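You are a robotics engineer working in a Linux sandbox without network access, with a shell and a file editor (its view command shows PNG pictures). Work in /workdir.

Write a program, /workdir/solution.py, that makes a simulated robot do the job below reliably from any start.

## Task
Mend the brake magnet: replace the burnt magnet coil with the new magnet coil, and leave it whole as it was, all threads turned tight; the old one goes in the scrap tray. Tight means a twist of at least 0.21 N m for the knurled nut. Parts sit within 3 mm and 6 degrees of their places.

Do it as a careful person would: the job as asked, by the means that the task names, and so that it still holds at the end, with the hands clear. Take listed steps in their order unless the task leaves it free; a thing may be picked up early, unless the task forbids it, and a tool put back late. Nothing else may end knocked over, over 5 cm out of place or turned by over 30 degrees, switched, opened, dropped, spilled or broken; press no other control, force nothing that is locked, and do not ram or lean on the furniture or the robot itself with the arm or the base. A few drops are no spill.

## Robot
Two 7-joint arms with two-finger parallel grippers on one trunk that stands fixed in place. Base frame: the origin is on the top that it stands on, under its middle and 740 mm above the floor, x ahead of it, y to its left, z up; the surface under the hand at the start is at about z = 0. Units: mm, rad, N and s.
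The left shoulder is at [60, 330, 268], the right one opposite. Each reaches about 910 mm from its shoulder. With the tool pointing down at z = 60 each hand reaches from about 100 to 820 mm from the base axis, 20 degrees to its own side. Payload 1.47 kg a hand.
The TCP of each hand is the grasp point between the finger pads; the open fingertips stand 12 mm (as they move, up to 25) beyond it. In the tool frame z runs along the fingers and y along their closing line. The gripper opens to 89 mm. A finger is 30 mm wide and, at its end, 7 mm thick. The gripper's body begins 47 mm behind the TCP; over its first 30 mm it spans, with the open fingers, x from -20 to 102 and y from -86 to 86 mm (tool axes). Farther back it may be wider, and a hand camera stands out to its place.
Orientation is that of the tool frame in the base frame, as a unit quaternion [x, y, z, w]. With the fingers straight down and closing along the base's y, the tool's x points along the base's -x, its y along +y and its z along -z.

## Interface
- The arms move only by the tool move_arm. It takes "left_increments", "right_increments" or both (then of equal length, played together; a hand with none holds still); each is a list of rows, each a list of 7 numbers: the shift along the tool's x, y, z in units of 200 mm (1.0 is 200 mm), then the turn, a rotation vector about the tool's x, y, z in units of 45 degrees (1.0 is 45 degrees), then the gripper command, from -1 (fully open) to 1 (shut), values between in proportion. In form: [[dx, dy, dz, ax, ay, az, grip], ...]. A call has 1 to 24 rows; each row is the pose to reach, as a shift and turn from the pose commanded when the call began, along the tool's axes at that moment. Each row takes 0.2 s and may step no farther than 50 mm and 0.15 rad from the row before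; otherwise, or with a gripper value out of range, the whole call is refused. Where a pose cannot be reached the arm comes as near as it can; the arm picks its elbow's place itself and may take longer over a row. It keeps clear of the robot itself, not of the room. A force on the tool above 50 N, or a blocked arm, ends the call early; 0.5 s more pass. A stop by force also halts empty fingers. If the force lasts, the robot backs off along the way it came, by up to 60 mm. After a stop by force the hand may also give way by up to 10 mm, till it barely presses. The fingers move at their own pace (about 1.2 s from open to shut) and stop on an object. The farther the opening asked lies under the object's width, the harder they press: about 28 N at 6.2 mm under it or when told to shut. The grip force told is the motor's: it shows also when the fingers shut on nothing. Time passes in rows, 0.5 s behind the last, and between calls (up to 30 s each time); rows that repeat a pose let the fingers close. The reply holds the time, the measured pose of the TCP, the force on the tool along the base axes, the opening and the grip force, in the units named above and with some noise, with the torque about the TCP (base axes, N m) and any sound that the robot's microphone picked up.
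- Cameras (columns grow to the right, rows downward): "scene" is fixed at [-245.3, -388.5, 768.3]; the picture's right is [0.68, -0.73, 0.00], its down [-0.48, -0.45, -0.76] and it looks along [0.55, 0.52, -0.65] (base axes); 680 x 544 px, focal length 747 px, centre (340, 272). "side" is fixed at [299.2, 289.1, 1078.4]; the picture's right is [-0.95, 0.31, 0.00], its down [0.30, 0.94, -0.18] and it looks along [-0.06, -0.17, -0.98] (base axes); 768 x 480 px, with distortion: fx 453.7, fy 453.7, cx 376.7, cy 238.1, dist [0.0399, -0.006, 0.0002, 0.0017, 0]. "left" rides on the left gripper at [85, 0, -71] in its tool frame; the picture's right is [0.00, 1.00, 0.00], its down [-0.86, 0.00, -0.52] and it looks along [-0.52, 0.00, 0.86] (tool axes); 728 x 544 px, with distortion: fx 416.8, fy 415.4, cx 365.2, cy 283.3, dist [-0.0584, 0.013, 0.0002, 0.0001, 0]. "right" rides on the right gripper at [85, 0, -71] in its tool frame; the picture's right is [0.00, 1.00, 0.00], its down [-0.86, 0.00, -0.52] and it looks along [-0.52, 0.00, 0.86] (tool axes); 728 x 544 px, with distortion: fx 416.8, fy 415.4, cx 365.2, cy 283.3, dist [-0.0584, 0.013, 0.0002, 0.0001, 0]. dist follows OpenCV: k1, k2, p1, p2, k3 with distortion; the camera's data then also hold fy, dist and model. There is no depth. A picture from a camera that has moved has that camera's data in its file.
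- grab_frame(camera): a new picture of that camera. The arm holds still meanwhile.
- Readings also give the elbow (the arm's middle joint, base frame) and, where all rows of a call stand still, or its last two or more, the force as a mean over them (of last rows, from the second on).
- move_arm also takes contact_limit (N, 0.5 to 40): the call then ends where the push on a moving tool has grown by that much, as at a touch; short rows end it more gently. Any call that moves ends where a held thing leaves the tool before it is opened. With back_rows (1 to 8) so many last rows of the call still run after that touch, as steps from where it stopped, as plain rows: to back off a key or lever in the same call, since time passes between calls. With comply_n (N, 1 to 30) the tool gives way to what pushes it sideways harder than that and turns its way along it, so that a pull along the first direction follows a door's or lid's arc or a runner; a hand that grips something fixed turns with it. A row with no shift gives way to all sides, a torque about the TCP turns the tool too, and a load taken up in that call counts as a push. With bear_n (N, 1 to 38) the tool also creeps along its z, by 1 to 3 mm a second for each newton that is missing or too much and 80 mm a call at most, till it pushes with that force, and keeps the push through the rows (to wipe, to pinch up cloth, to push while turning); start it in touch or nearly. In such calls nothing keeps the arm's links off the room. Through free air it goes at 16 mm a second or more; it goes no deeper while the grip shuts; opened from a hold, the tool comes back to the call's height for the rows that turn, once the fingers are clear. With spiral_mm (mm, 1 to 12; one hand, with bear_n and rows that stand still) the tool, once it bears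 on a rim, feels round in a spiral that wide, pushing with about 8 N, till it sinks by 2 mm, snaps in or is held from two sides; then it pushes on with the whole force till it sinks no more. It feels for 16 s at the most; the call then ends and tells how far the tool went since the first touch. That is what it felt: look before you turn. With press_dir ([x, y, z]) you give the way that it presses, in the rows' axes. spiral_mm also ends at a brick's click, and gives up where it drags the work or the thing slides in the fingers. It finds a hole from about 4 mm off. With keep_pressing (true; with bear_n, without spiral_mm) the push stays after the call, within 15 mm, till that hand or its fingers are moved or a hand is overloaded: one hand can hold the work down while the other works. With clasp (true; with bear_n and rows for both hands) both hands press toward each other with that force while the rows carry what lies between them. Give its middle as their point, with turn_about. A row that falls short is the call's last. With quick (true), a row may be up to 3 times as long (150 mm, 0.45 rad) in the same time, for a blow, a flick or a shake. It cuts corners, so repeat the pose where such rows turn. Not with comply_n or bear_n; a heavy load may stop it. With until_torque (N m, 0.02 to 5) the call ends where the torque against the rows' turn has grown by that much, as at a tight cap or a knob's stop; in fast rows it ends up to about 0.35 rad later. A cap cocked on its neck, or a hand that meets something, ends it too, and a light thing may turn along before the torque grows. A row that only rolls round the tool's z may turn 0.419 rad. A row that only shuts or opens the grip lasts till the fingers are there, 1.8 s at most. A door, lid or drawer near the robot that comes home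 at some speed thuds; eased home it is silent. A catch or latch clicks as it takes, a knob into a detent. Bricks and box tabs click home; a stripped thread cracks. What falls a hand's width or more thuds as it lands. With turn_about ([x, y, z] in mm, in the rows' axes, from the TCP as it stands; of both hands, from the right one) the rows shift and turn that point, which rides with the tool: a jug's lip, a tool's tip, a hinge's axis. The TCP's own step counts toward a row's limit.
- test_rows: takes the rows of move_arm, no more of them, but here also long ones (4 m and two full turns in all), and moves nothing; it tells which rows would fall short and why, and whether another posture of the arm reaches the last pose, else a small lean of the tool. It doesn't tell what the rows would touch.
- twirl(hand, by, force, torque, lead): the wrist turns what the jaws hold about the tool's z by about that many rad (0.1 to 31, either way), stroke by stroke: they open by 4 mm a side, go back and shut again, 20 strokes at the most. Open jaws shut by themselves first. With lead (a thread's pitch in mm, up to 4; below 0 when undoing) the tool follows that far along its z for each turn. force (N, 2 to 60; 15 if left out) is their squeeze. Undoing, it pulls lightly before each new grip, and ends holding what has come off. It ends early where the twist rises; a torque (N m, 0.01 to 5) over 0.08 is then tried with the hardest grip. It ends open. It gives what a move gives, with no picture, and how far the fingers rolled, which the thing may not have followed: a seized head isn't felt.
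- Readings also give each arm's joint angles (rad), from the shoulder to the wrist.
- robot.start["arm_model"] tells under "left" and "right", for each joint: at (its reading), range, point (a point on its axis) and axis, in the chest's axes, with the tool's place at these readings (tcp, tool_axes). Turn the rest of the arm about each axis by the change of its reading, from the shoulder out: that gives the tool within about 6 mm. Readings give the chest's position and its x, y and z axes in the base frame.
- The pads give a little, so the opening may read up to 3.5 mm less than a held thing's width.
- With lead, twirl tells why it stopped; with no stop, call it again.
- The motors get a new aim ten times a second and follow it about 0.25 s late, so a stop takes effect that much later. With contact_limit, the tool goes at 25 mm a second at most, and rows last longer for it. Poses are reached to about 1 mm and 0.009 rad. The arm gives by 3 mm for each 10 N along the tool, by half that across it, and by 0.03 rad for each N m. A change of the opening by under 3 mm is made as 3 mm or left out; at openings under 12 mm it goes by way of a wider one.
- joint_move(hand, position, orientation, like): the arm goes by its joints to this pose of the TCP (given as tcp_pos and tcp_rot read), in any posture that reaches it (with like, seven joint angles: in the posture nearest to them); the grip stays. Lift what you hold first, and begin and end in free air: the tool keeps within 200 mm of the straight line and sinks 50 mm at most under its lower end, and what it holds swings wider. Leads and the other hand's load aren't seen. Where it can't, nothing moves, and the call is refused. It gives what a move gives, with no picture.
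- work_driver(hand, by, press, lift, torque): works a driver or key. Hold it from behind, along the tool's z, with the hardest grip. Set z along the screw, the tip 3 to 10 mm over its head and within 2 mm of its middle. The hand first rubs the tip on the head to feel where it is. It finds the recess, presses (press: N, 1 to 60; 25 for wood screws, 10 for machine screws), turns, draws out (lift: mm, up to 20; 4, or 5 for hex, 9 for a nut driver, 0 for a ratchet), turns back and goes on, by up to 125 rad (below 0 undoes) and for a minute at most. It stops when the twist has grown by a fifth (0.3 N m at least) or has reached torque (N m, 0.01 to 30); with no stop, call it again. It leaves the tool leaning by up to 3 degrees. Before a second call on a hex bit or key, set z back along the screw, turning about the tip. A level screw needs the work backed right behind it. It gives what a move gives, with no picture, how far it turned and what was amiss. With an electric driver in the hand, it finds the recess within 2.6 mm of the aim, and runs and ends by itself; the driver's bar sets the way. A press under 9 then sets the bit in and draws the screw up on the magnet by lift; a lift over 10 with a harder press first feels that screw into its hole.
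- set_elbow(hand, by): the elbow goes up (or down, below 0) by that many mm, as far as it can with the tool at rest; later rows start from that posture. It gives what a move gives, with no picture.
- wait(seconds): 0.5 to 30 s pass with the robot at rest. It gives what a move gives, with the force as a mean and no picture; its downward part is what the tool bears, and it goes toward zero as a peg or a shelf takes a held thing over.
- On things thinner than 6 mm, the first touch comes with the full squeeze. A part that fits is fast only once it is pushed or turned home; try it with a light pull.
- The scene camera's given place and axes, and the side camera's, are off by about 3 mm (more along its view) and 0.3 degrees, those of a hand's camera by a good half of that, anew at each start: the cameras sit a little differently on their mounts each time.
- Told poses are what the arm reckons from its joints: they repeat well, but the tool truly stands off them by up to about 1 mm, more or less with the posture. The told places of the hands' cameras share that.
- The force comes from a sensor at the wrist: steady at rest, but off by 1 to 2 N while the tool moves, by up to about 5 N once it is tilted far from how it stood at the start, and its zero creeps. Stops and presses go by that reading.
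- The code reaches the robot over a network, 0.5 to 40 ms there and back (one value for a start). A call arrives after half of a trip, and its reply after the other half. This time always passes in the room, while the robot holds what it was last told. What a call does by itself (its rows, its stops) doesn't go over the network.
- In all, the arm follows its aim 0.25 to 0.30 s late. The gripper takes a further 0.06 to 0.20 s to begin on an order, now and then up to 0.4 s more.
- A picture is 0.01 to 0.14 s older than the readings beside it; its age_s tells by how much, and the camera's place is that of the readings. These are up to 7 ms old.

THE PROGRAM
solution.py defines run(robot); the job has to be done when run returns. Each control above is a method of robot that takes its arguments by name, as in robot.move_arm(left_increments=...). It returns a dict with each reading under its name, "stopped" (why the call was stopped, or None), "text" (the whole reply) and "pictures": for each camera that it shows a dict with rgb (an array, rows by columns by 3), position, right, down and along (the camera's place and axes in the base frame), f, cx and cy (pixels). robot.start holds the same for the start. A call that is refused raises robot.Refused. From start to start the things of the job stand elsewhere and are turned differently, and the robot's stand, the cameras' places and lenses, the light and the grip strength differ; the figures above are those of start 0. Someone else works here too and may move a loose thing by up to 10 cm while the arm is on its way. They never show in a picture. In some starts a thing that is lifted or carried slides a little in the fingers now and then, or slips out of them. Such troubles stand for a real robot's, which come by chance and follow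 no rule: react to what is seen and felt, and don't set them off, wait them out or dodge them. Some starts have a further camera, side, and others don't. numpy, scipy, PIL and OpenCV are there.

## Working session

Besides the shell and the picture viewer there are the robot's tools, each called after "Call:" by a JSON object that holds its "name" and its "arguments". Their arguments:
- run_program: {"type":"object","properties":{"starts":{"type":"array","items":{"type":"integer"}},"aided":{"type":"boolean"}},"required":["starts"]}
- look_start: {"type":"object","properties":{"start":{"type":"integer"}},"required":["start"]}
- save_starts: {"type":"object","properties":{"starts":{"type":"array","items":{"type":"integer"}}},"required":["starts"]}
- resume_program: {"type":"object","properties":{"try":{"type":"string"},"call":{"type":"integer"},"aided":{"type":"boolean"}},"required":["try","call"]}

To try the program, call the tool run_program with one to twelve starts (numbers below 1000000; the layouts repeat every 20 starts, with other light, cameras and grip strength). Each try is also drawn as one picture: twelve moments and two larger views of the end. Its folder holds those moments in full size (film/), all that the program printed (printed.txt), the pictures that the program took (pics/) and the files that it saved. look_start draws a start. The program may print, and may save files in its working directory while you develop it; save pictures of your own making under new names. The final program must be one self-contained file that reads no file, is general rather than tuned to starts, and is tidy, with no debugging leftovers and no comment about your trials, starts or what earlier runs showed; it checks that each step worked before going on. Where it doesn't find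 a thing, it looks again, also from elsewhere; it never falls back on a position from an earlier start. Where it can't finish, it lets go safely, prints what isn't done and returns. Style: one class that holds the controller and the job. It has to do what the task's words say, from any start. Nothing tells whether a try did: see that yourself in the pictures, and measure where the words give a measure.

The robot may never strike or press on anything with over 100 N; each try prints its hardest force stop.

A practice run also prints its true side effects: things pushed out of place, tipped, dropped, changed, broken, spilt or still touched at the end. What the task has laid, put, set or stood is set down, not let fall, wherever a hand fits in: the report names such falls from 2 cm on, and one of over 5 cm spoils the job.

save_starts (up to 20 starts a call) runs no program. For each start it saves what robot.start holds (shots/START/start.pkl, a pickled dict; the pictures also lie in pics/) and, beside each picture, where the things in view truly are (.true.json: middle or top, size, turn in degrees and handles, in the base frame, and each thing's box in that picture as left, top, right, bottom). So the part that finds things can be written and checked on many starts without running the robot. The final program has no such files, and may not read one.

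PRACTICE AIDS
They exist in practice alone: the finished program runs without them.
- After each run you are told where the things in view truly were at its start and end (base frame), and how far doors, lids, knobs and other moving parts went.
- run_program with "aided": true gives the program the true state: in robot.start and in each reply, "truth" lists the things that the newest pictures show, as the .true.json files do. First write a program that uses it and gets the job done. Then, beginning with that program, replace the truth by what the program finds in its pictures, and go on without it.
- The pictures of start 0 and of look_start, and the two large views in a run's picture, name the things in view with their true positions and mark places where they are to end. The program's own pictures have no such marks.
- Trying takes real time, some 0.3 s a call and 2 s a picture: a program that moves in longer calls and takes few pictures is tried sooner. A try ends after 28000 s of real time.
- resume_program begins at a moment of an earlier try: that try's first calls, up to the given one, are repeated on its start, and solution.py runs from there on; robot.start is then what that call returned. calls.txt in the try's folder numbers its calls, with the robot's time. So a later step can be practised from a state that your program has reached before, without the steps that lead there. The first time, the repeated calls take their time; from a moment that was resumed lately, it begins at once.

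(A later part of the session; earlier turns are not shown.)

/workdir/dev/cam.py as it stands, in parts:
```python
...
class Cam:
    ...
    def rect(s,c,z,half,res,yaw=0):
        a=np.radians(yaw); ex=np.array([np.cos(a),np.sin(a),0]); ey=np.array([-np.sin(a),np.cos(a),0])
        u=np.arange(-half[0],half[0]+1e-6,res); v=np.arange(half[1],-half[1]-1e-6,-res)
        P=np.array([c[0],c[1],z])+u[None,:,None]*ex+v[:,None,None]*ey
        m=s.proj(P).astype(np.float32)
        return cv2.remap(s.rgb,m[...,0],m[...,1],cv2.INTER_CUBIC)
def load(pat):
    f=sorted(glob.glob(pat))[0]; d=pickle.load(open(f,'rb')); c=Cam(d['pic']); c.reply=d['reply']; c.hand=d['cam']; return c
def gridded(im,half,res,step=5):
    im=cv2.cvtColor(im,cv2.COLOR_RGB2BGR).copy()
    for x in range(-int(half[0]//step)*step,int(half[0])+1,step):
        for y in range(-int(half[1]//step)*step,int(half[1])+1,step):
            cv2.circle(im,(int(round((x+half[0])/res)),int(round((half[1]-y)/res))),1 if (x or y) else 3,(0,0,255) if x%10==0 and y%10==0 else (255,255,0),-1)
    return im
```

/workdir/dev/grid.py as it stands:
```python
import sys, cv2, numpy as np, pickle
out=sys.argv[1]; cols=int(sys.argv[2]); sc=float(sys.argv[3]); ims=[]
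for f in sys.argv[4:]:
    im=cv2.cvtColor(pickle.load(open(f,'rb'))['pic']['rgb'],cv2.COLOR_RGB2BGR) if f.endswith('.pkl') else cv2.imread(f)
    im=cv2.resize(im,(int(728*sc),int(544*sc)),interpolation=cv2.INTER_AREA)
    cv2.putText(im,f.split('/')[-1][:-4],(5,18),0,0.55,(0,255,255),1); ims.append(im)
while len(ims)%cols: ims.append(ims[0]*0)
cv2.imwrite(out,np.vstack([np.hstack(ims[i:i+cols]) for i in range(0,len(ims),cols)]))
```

View /workdir/view/a.png

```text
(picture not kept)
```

```bash
cd /workdir && python3 -c "
import pickle,pprint
d=pickle.load(open('shots/0/start.pkl','rb'))
print(d.keys())
pprint.pprint(d['arm_model'],width=200,compact=True)
print({k:(v if k!='rgb' else v.shape) for k,v in d['pictures']['right'].items()})
print(d['text'])
"; python3 dev/grid.py view/b.png 3 0.7 $(ls runs/006_start0/snap_*.pkl | head -9)
```

```text
dict_keys(['stopped', 'text', 'time_s', 'left_tcp_pos', 'left_tcp_rot', 'left_contact_force', 'left_wrist_torque', 'left_width', 'left_grasp_force', 'left_joint angles', 'left_elbow', 'right_tcp_pos', 'right_tcp_rot', 'right_contact_force', 'right_wrist_torque', 'right_width', 'right_grasp_force', 'right_joint angles', 'right_elbow', 'chest position', 'chest axes', 'pictures', 'arm_model'])
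{'left': {'at': [1.40394, -0.84526, -0.80233, 2.24083, -0.5702, 1.56486, -2.33647],
          'axis': [[0.0, 0.0, -1.0], [0.9861, 0.1661, 0.0], [0.1243, -0.7378, -0.6635], [0.6061, 0.5859, -0.5379], [-0.6929, 0.721, 0.0045], [0.721, 0.6929, 0.0022], [-0.0026, -0.0005, 1.0]],
          'point': [[60.0, 330.0, 0.0], [60.0, 330.0, 0.0], [23.6, 546.2, 194.4], [64.8, 528.6, 221.7], [332.4, 310.3, 285.5], [332.4, 310.3, 285.5], [385.3, 255.5, 188.6]],
          'range': [[-3.05433, 3.05433], [-2.02458, 2.05949], [-3.05433, 3.05433], [-0.05236, 3.15905], [-3.05433, 3.05433], [-1.65806, 3.10669], [-3.05433, 3.05433]],
          'slides': [False, False, False, False, False, False, False],
          'tcp': [385.7, 255.6, 38.8],
          'tool_axes': [[-1.0, 0.0002, -0.0026], [0.0002, 1.0, 0.0005], [0.0026, 0.0005, -1.0]]},
 'right': {'at': [0.98471, -0.318, -0.30439, 1.93801, -0.09355, 1.50849, -2.44084],
           'axis': [[0.0, 0.0, 1.0], [-0.8331, 0.5531, 0.0], [-0.173, -0.2605, 0.9499], [-0.6374, 0.7649, 0.0937], [0.7629, 0.6434, -0.0626], [-0.6447, 0.7645, 0.0004], [-0.0005, 0.0001, -1.0]],
           'point': [[60.0, -330.0, 0.0], [60.0, -330.0, 0.0], [9.3, -406.3, 278.3], [48.7, -375.4, 294.0], [318.4, -157.5, 349.6], [318.4, -157.5, 349.6], [376.5, -108.5, 252.6]],
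           'range': [[-3.05433, 3.05433], [-2.02458, 2.05949], [-3.05433, 3.05433], [-0.05236, 3.15905], [-3.05433, 3.05433], [-1.65806, 3.10669], [-3.05433, 3.05433]],
           'slides': [False, False, False, False, False, False, False],
           'tcp': [376.4, -108.4, 102.8],
           'tool_axes': [[-1.0, 0.0001, 0.0005], [0.0001, 1.0, 0.0001], [-0.0005, 0.0001, -1.0]]}}
{'position': array([ 290.5, -108.6,  442.1]), 'right': array([-5.e-04,  1.e+00,  4.e-04]), 'down': array([8.56e-01, 2.00e-04, 5.17e-01]), 'along': array([ 5.17e-01,  5.00e-04, -8.56e-01]), 'f': 416.8, 'cx': 365.2, 'cy': 283.3, 'fy': 415.4, 'dist': array([-0.0584,  0.013 ,  0.0002,  0.0001,  0.    ]), 'model': 'radial', 'age_s': 0.036, 'rgb': (544, 728, 3)}
time_s: 0.0
left_tcp_pos: [385.7, 255.6, 306.7]
left_tcp_rot: [0.0, 1.0, 0.0, 0.001]
left_contact_force: [0.0, 0.0, 0.0]
left_wrist_torque: [0.0, 0.0, 0.0]
left_width: 88.8
left_grasp_force: 0.1
left_joint angles: [1.403, -0.845, -0.803, 2.241, -0.571, 1.566, -2.337]
left_elbow: [65.0, 529.1, 489.8]
right_tcp_pos: [376.4, -108.5, 370.7]
right_tcp_rot: [0.0, 1.0, 0.0, 0.0]
right_contact_force: [0.0, 0.0, 0.0]
right_wrist_torque: [0.0, 0.0, 0.0]
right_width: 88.8
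right_grasp_force: 0.1
right_joint angles: [0.984, -0.318, -0.304, 1.937, -0.094, 1.508, -2.442]
right_elbow: [48.9, -375.2, 562.1]
chest position: [0.1, 0.0, 268.1]
chest axes: [[1.0, -0.0004, 0.0], [0.0004, 1.0, 0.0], [0.0, 0.0, 1.0]]
```

View /workdir/view/b.png

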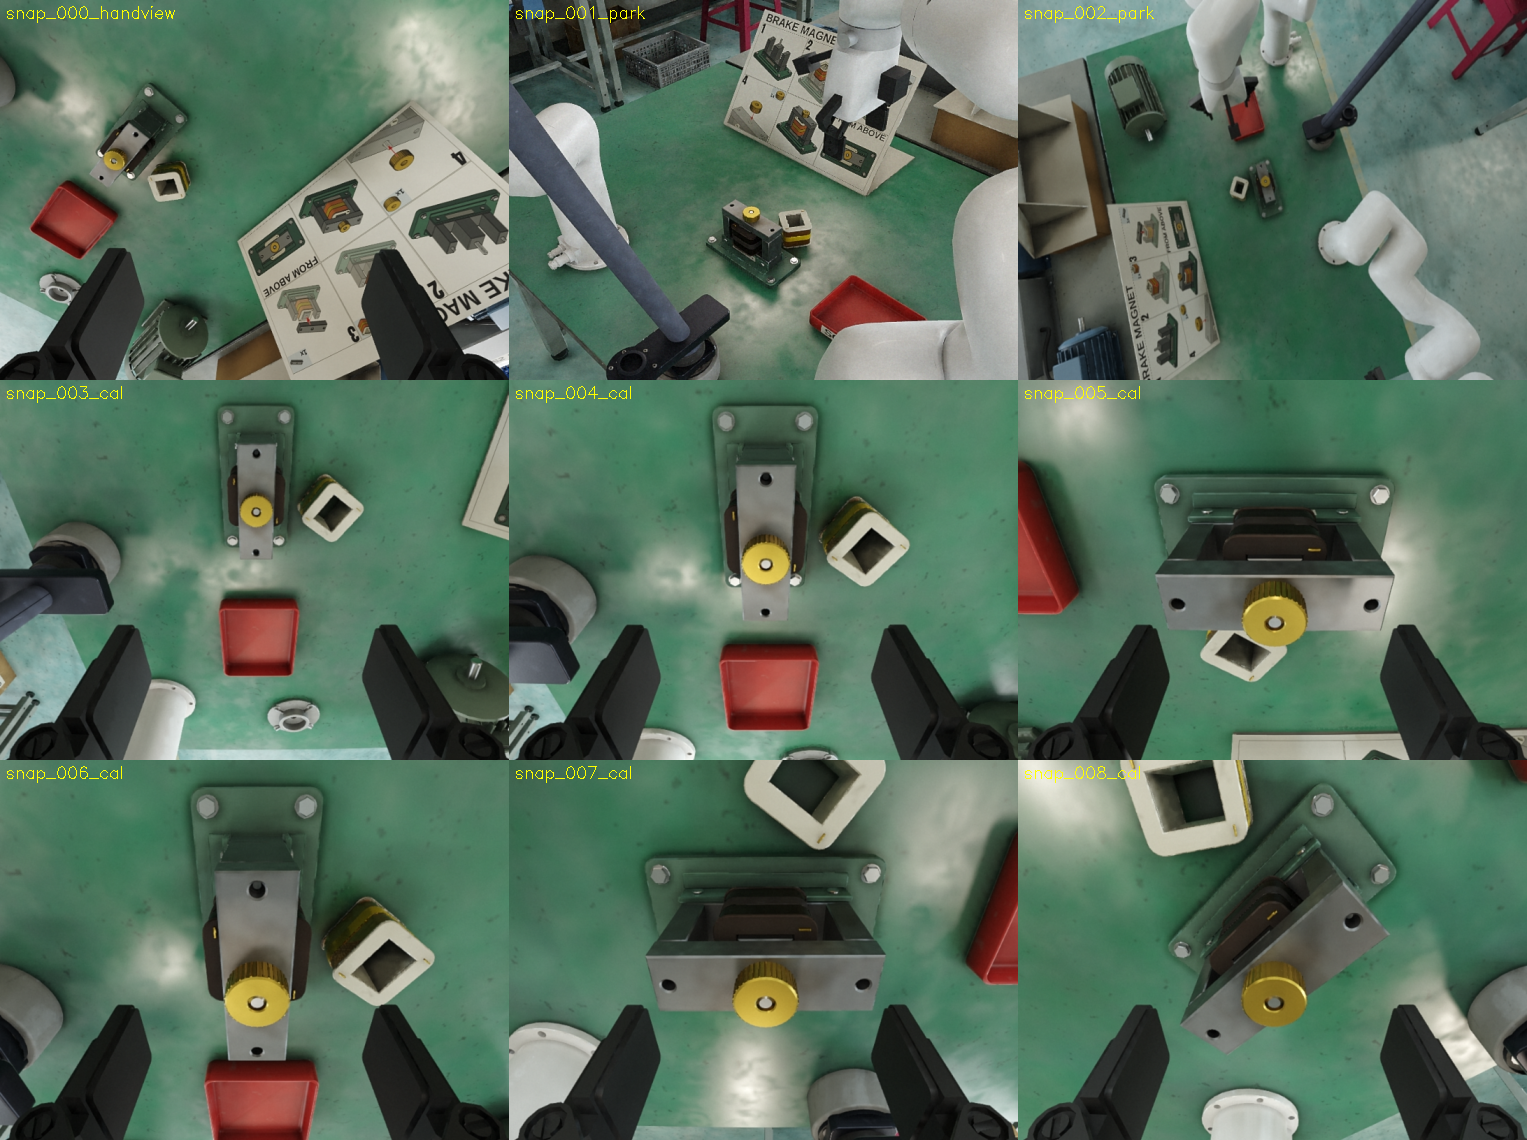

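```bash
cd /workdir && cat > dev/m2.py <<'E'
import sys; sys.path.insert(0,'dev')
from cam import *
def t(pat,c,z,half,res,yaw):
    cam=load(pat); print(pat,cam.reply[cam.hand+'_tcp_pos'],cam.reply[cam.hand+'_width'])
    return gridded(cam.rect(c,z,half,res,yaw),half,res)
a=t('runs/007_start0/snap_019*',(334,75),48,(36,36),0.1,144)
b=t('runs/007_start0/snap_023*',(245,100),82,(36,36),0.1,90)
c=t('runs/007_start0/snap_024*',(245,100),82,(36,36),0.1,90)
d=t('runs/007_start0/snap_012*',(245,100),82,(36,36),0.1,90)
cv2.imwrite('view/a.png',np.vstack([np.hstack([a,b]),np.hstack([c,d])]))
a=t('runs/007_start0/snap_006*',(245,100),102,(62,22),0.08,90)
b=t('runs/006_start0/snap_005*',(245,100),102,(62,22),0.08,90)
c=np.hstack([t('runs/006_start0/snap_006*',(245,100),116,(20,22),0.08,90),t('runs/006_start0/snap_007*',(245,100),116,(20,22),0.08,90),t('runs/007_start0/snap_003*',(400,-60),14,(20,22),0.08,90)])
c=np.pad(c,((0,0),(0,a.shape[1]-c.shape[1]),(0,0)))
cv2.imwrite('view/b.png',np.vstack([a,b,c]))
E
python3 dev/m2.py
```

```text
Traceback (most recent call last):
  File "/workdir/dev/m2.py", line 6, in <module>
    a=t('runs/007_start0/snap_019*',(334,75),48,(36,36),0.1,144)
  File "/workdir/dev/m2.py", line 4, in t
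    cam=load(pat); print(pat,cam.reply[cam.hand+'_tcp_pos'],cam.reply[cam.hand+'_width'])
                             ~~~~~~~~~^^^^^^^^^^^^^^^^^^^^^
KeyError: 'right_tcp_pos'
```

View /workdir/view/a.png

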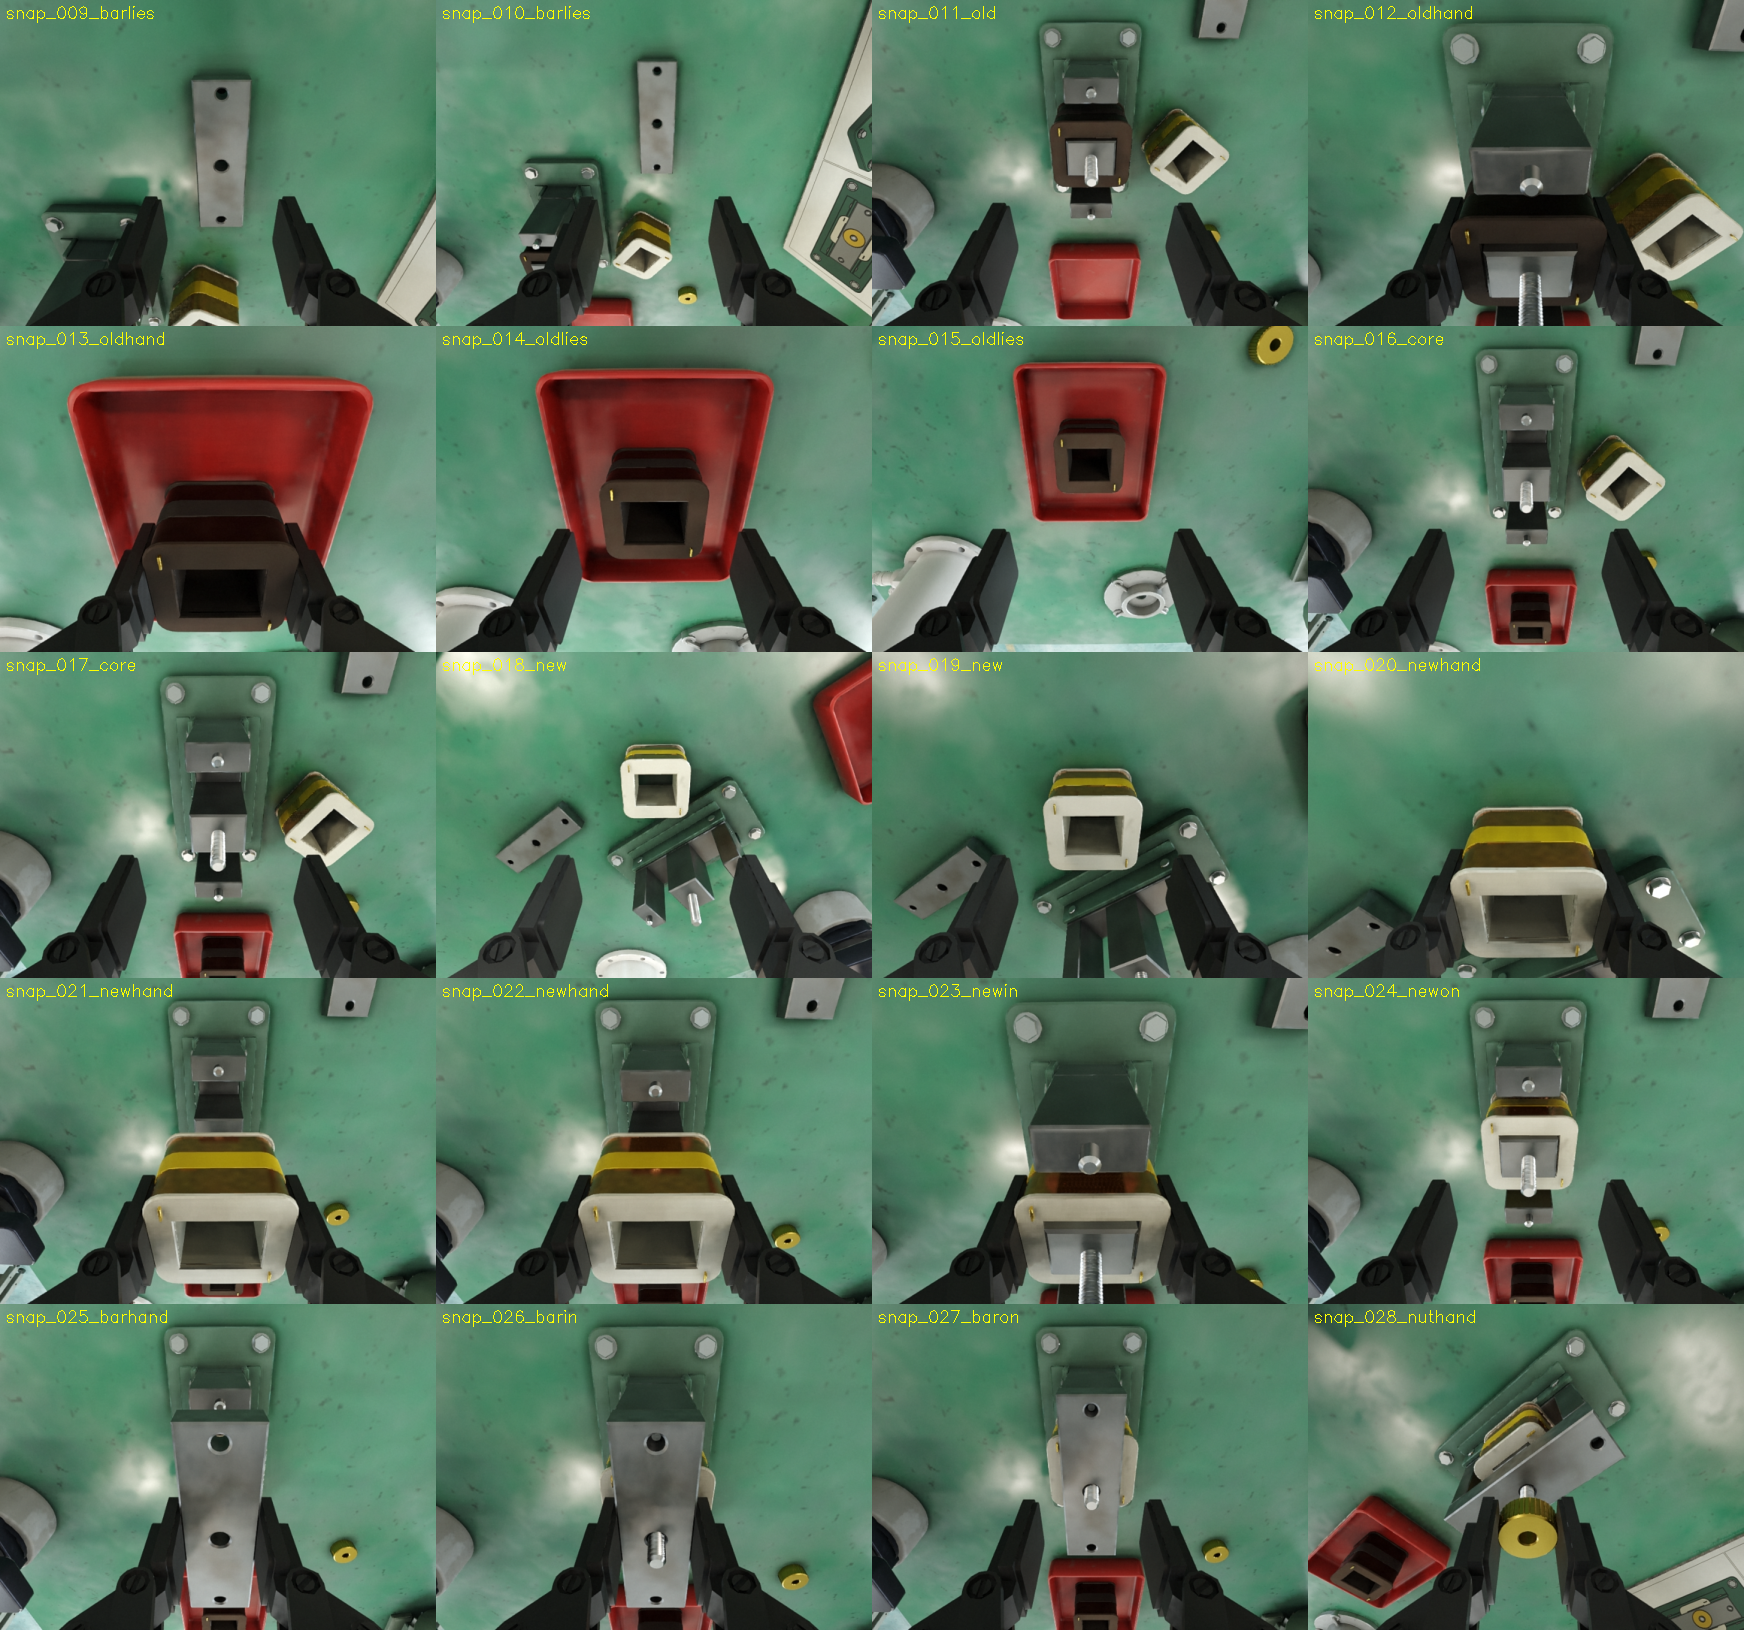

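View /workdir/view/b.png

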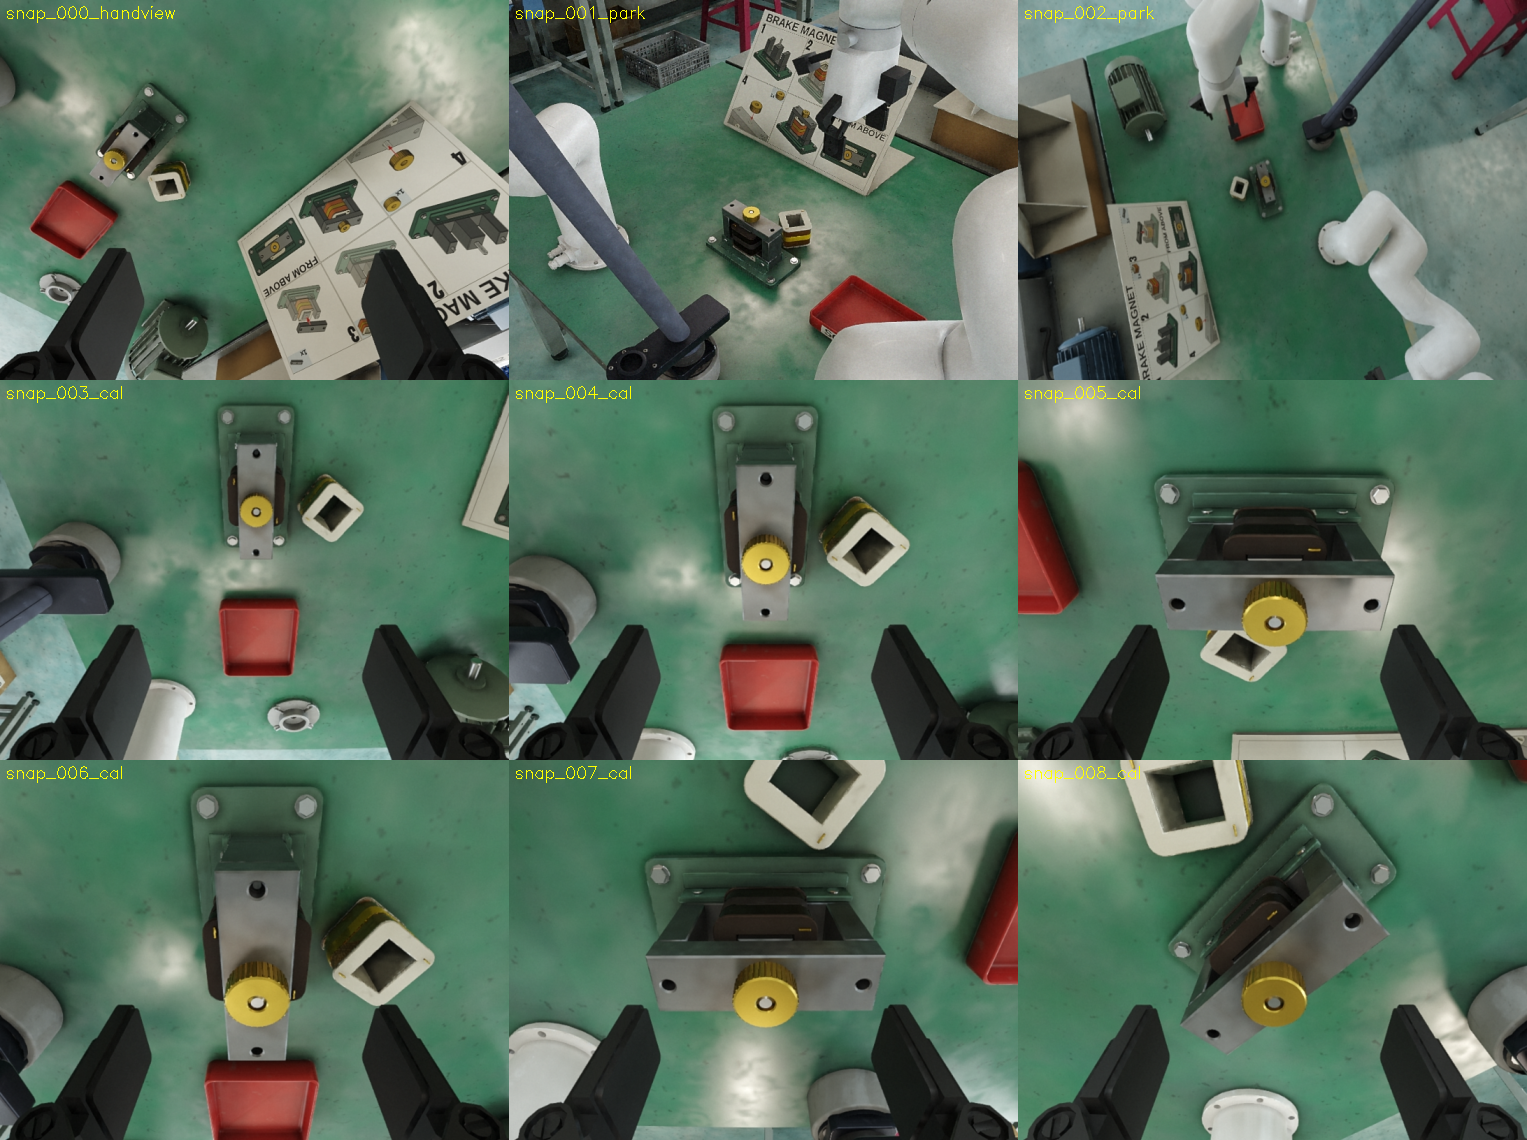

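```bash
cd /workdir && sed -i "s/; print(pat,cam.reply\[cam.hand+'_tcp_pos'\],cam.reply\[cam.hand+'_width'\])//" dev/m2.py && python3 dev/m2.py && python3 -c "
import pickle
d=pickle.load(open('runs/007_start0/snap_019_new.pkl','rb')); print({k:v for k,v in d['reply'].items() if k!='truth'}); print({k:v for k,v in d['pic'].items() if k!='rgb'})"
```

```text
{'stopped': None, 'text': 'taken', 'taken': ''}
{'position': array([403.2,  24.9, 172.1]), 'right': array([-0.5888, -0.8083,  0.0014]), 'down': array([-0.6906,  0.5039,  0.5188]), 'along': array([-0.4199,  0.3045, -0.8549]), 'f': 416.8, 'cx': 365.2, 'cy': 283.3, 'fy': 415.4, 'dist': array([-0.0584,  0.013 ,  0.0002,  0.0001,  0.    ]), 'model': 'radial', 'age_s': 0.027}
```

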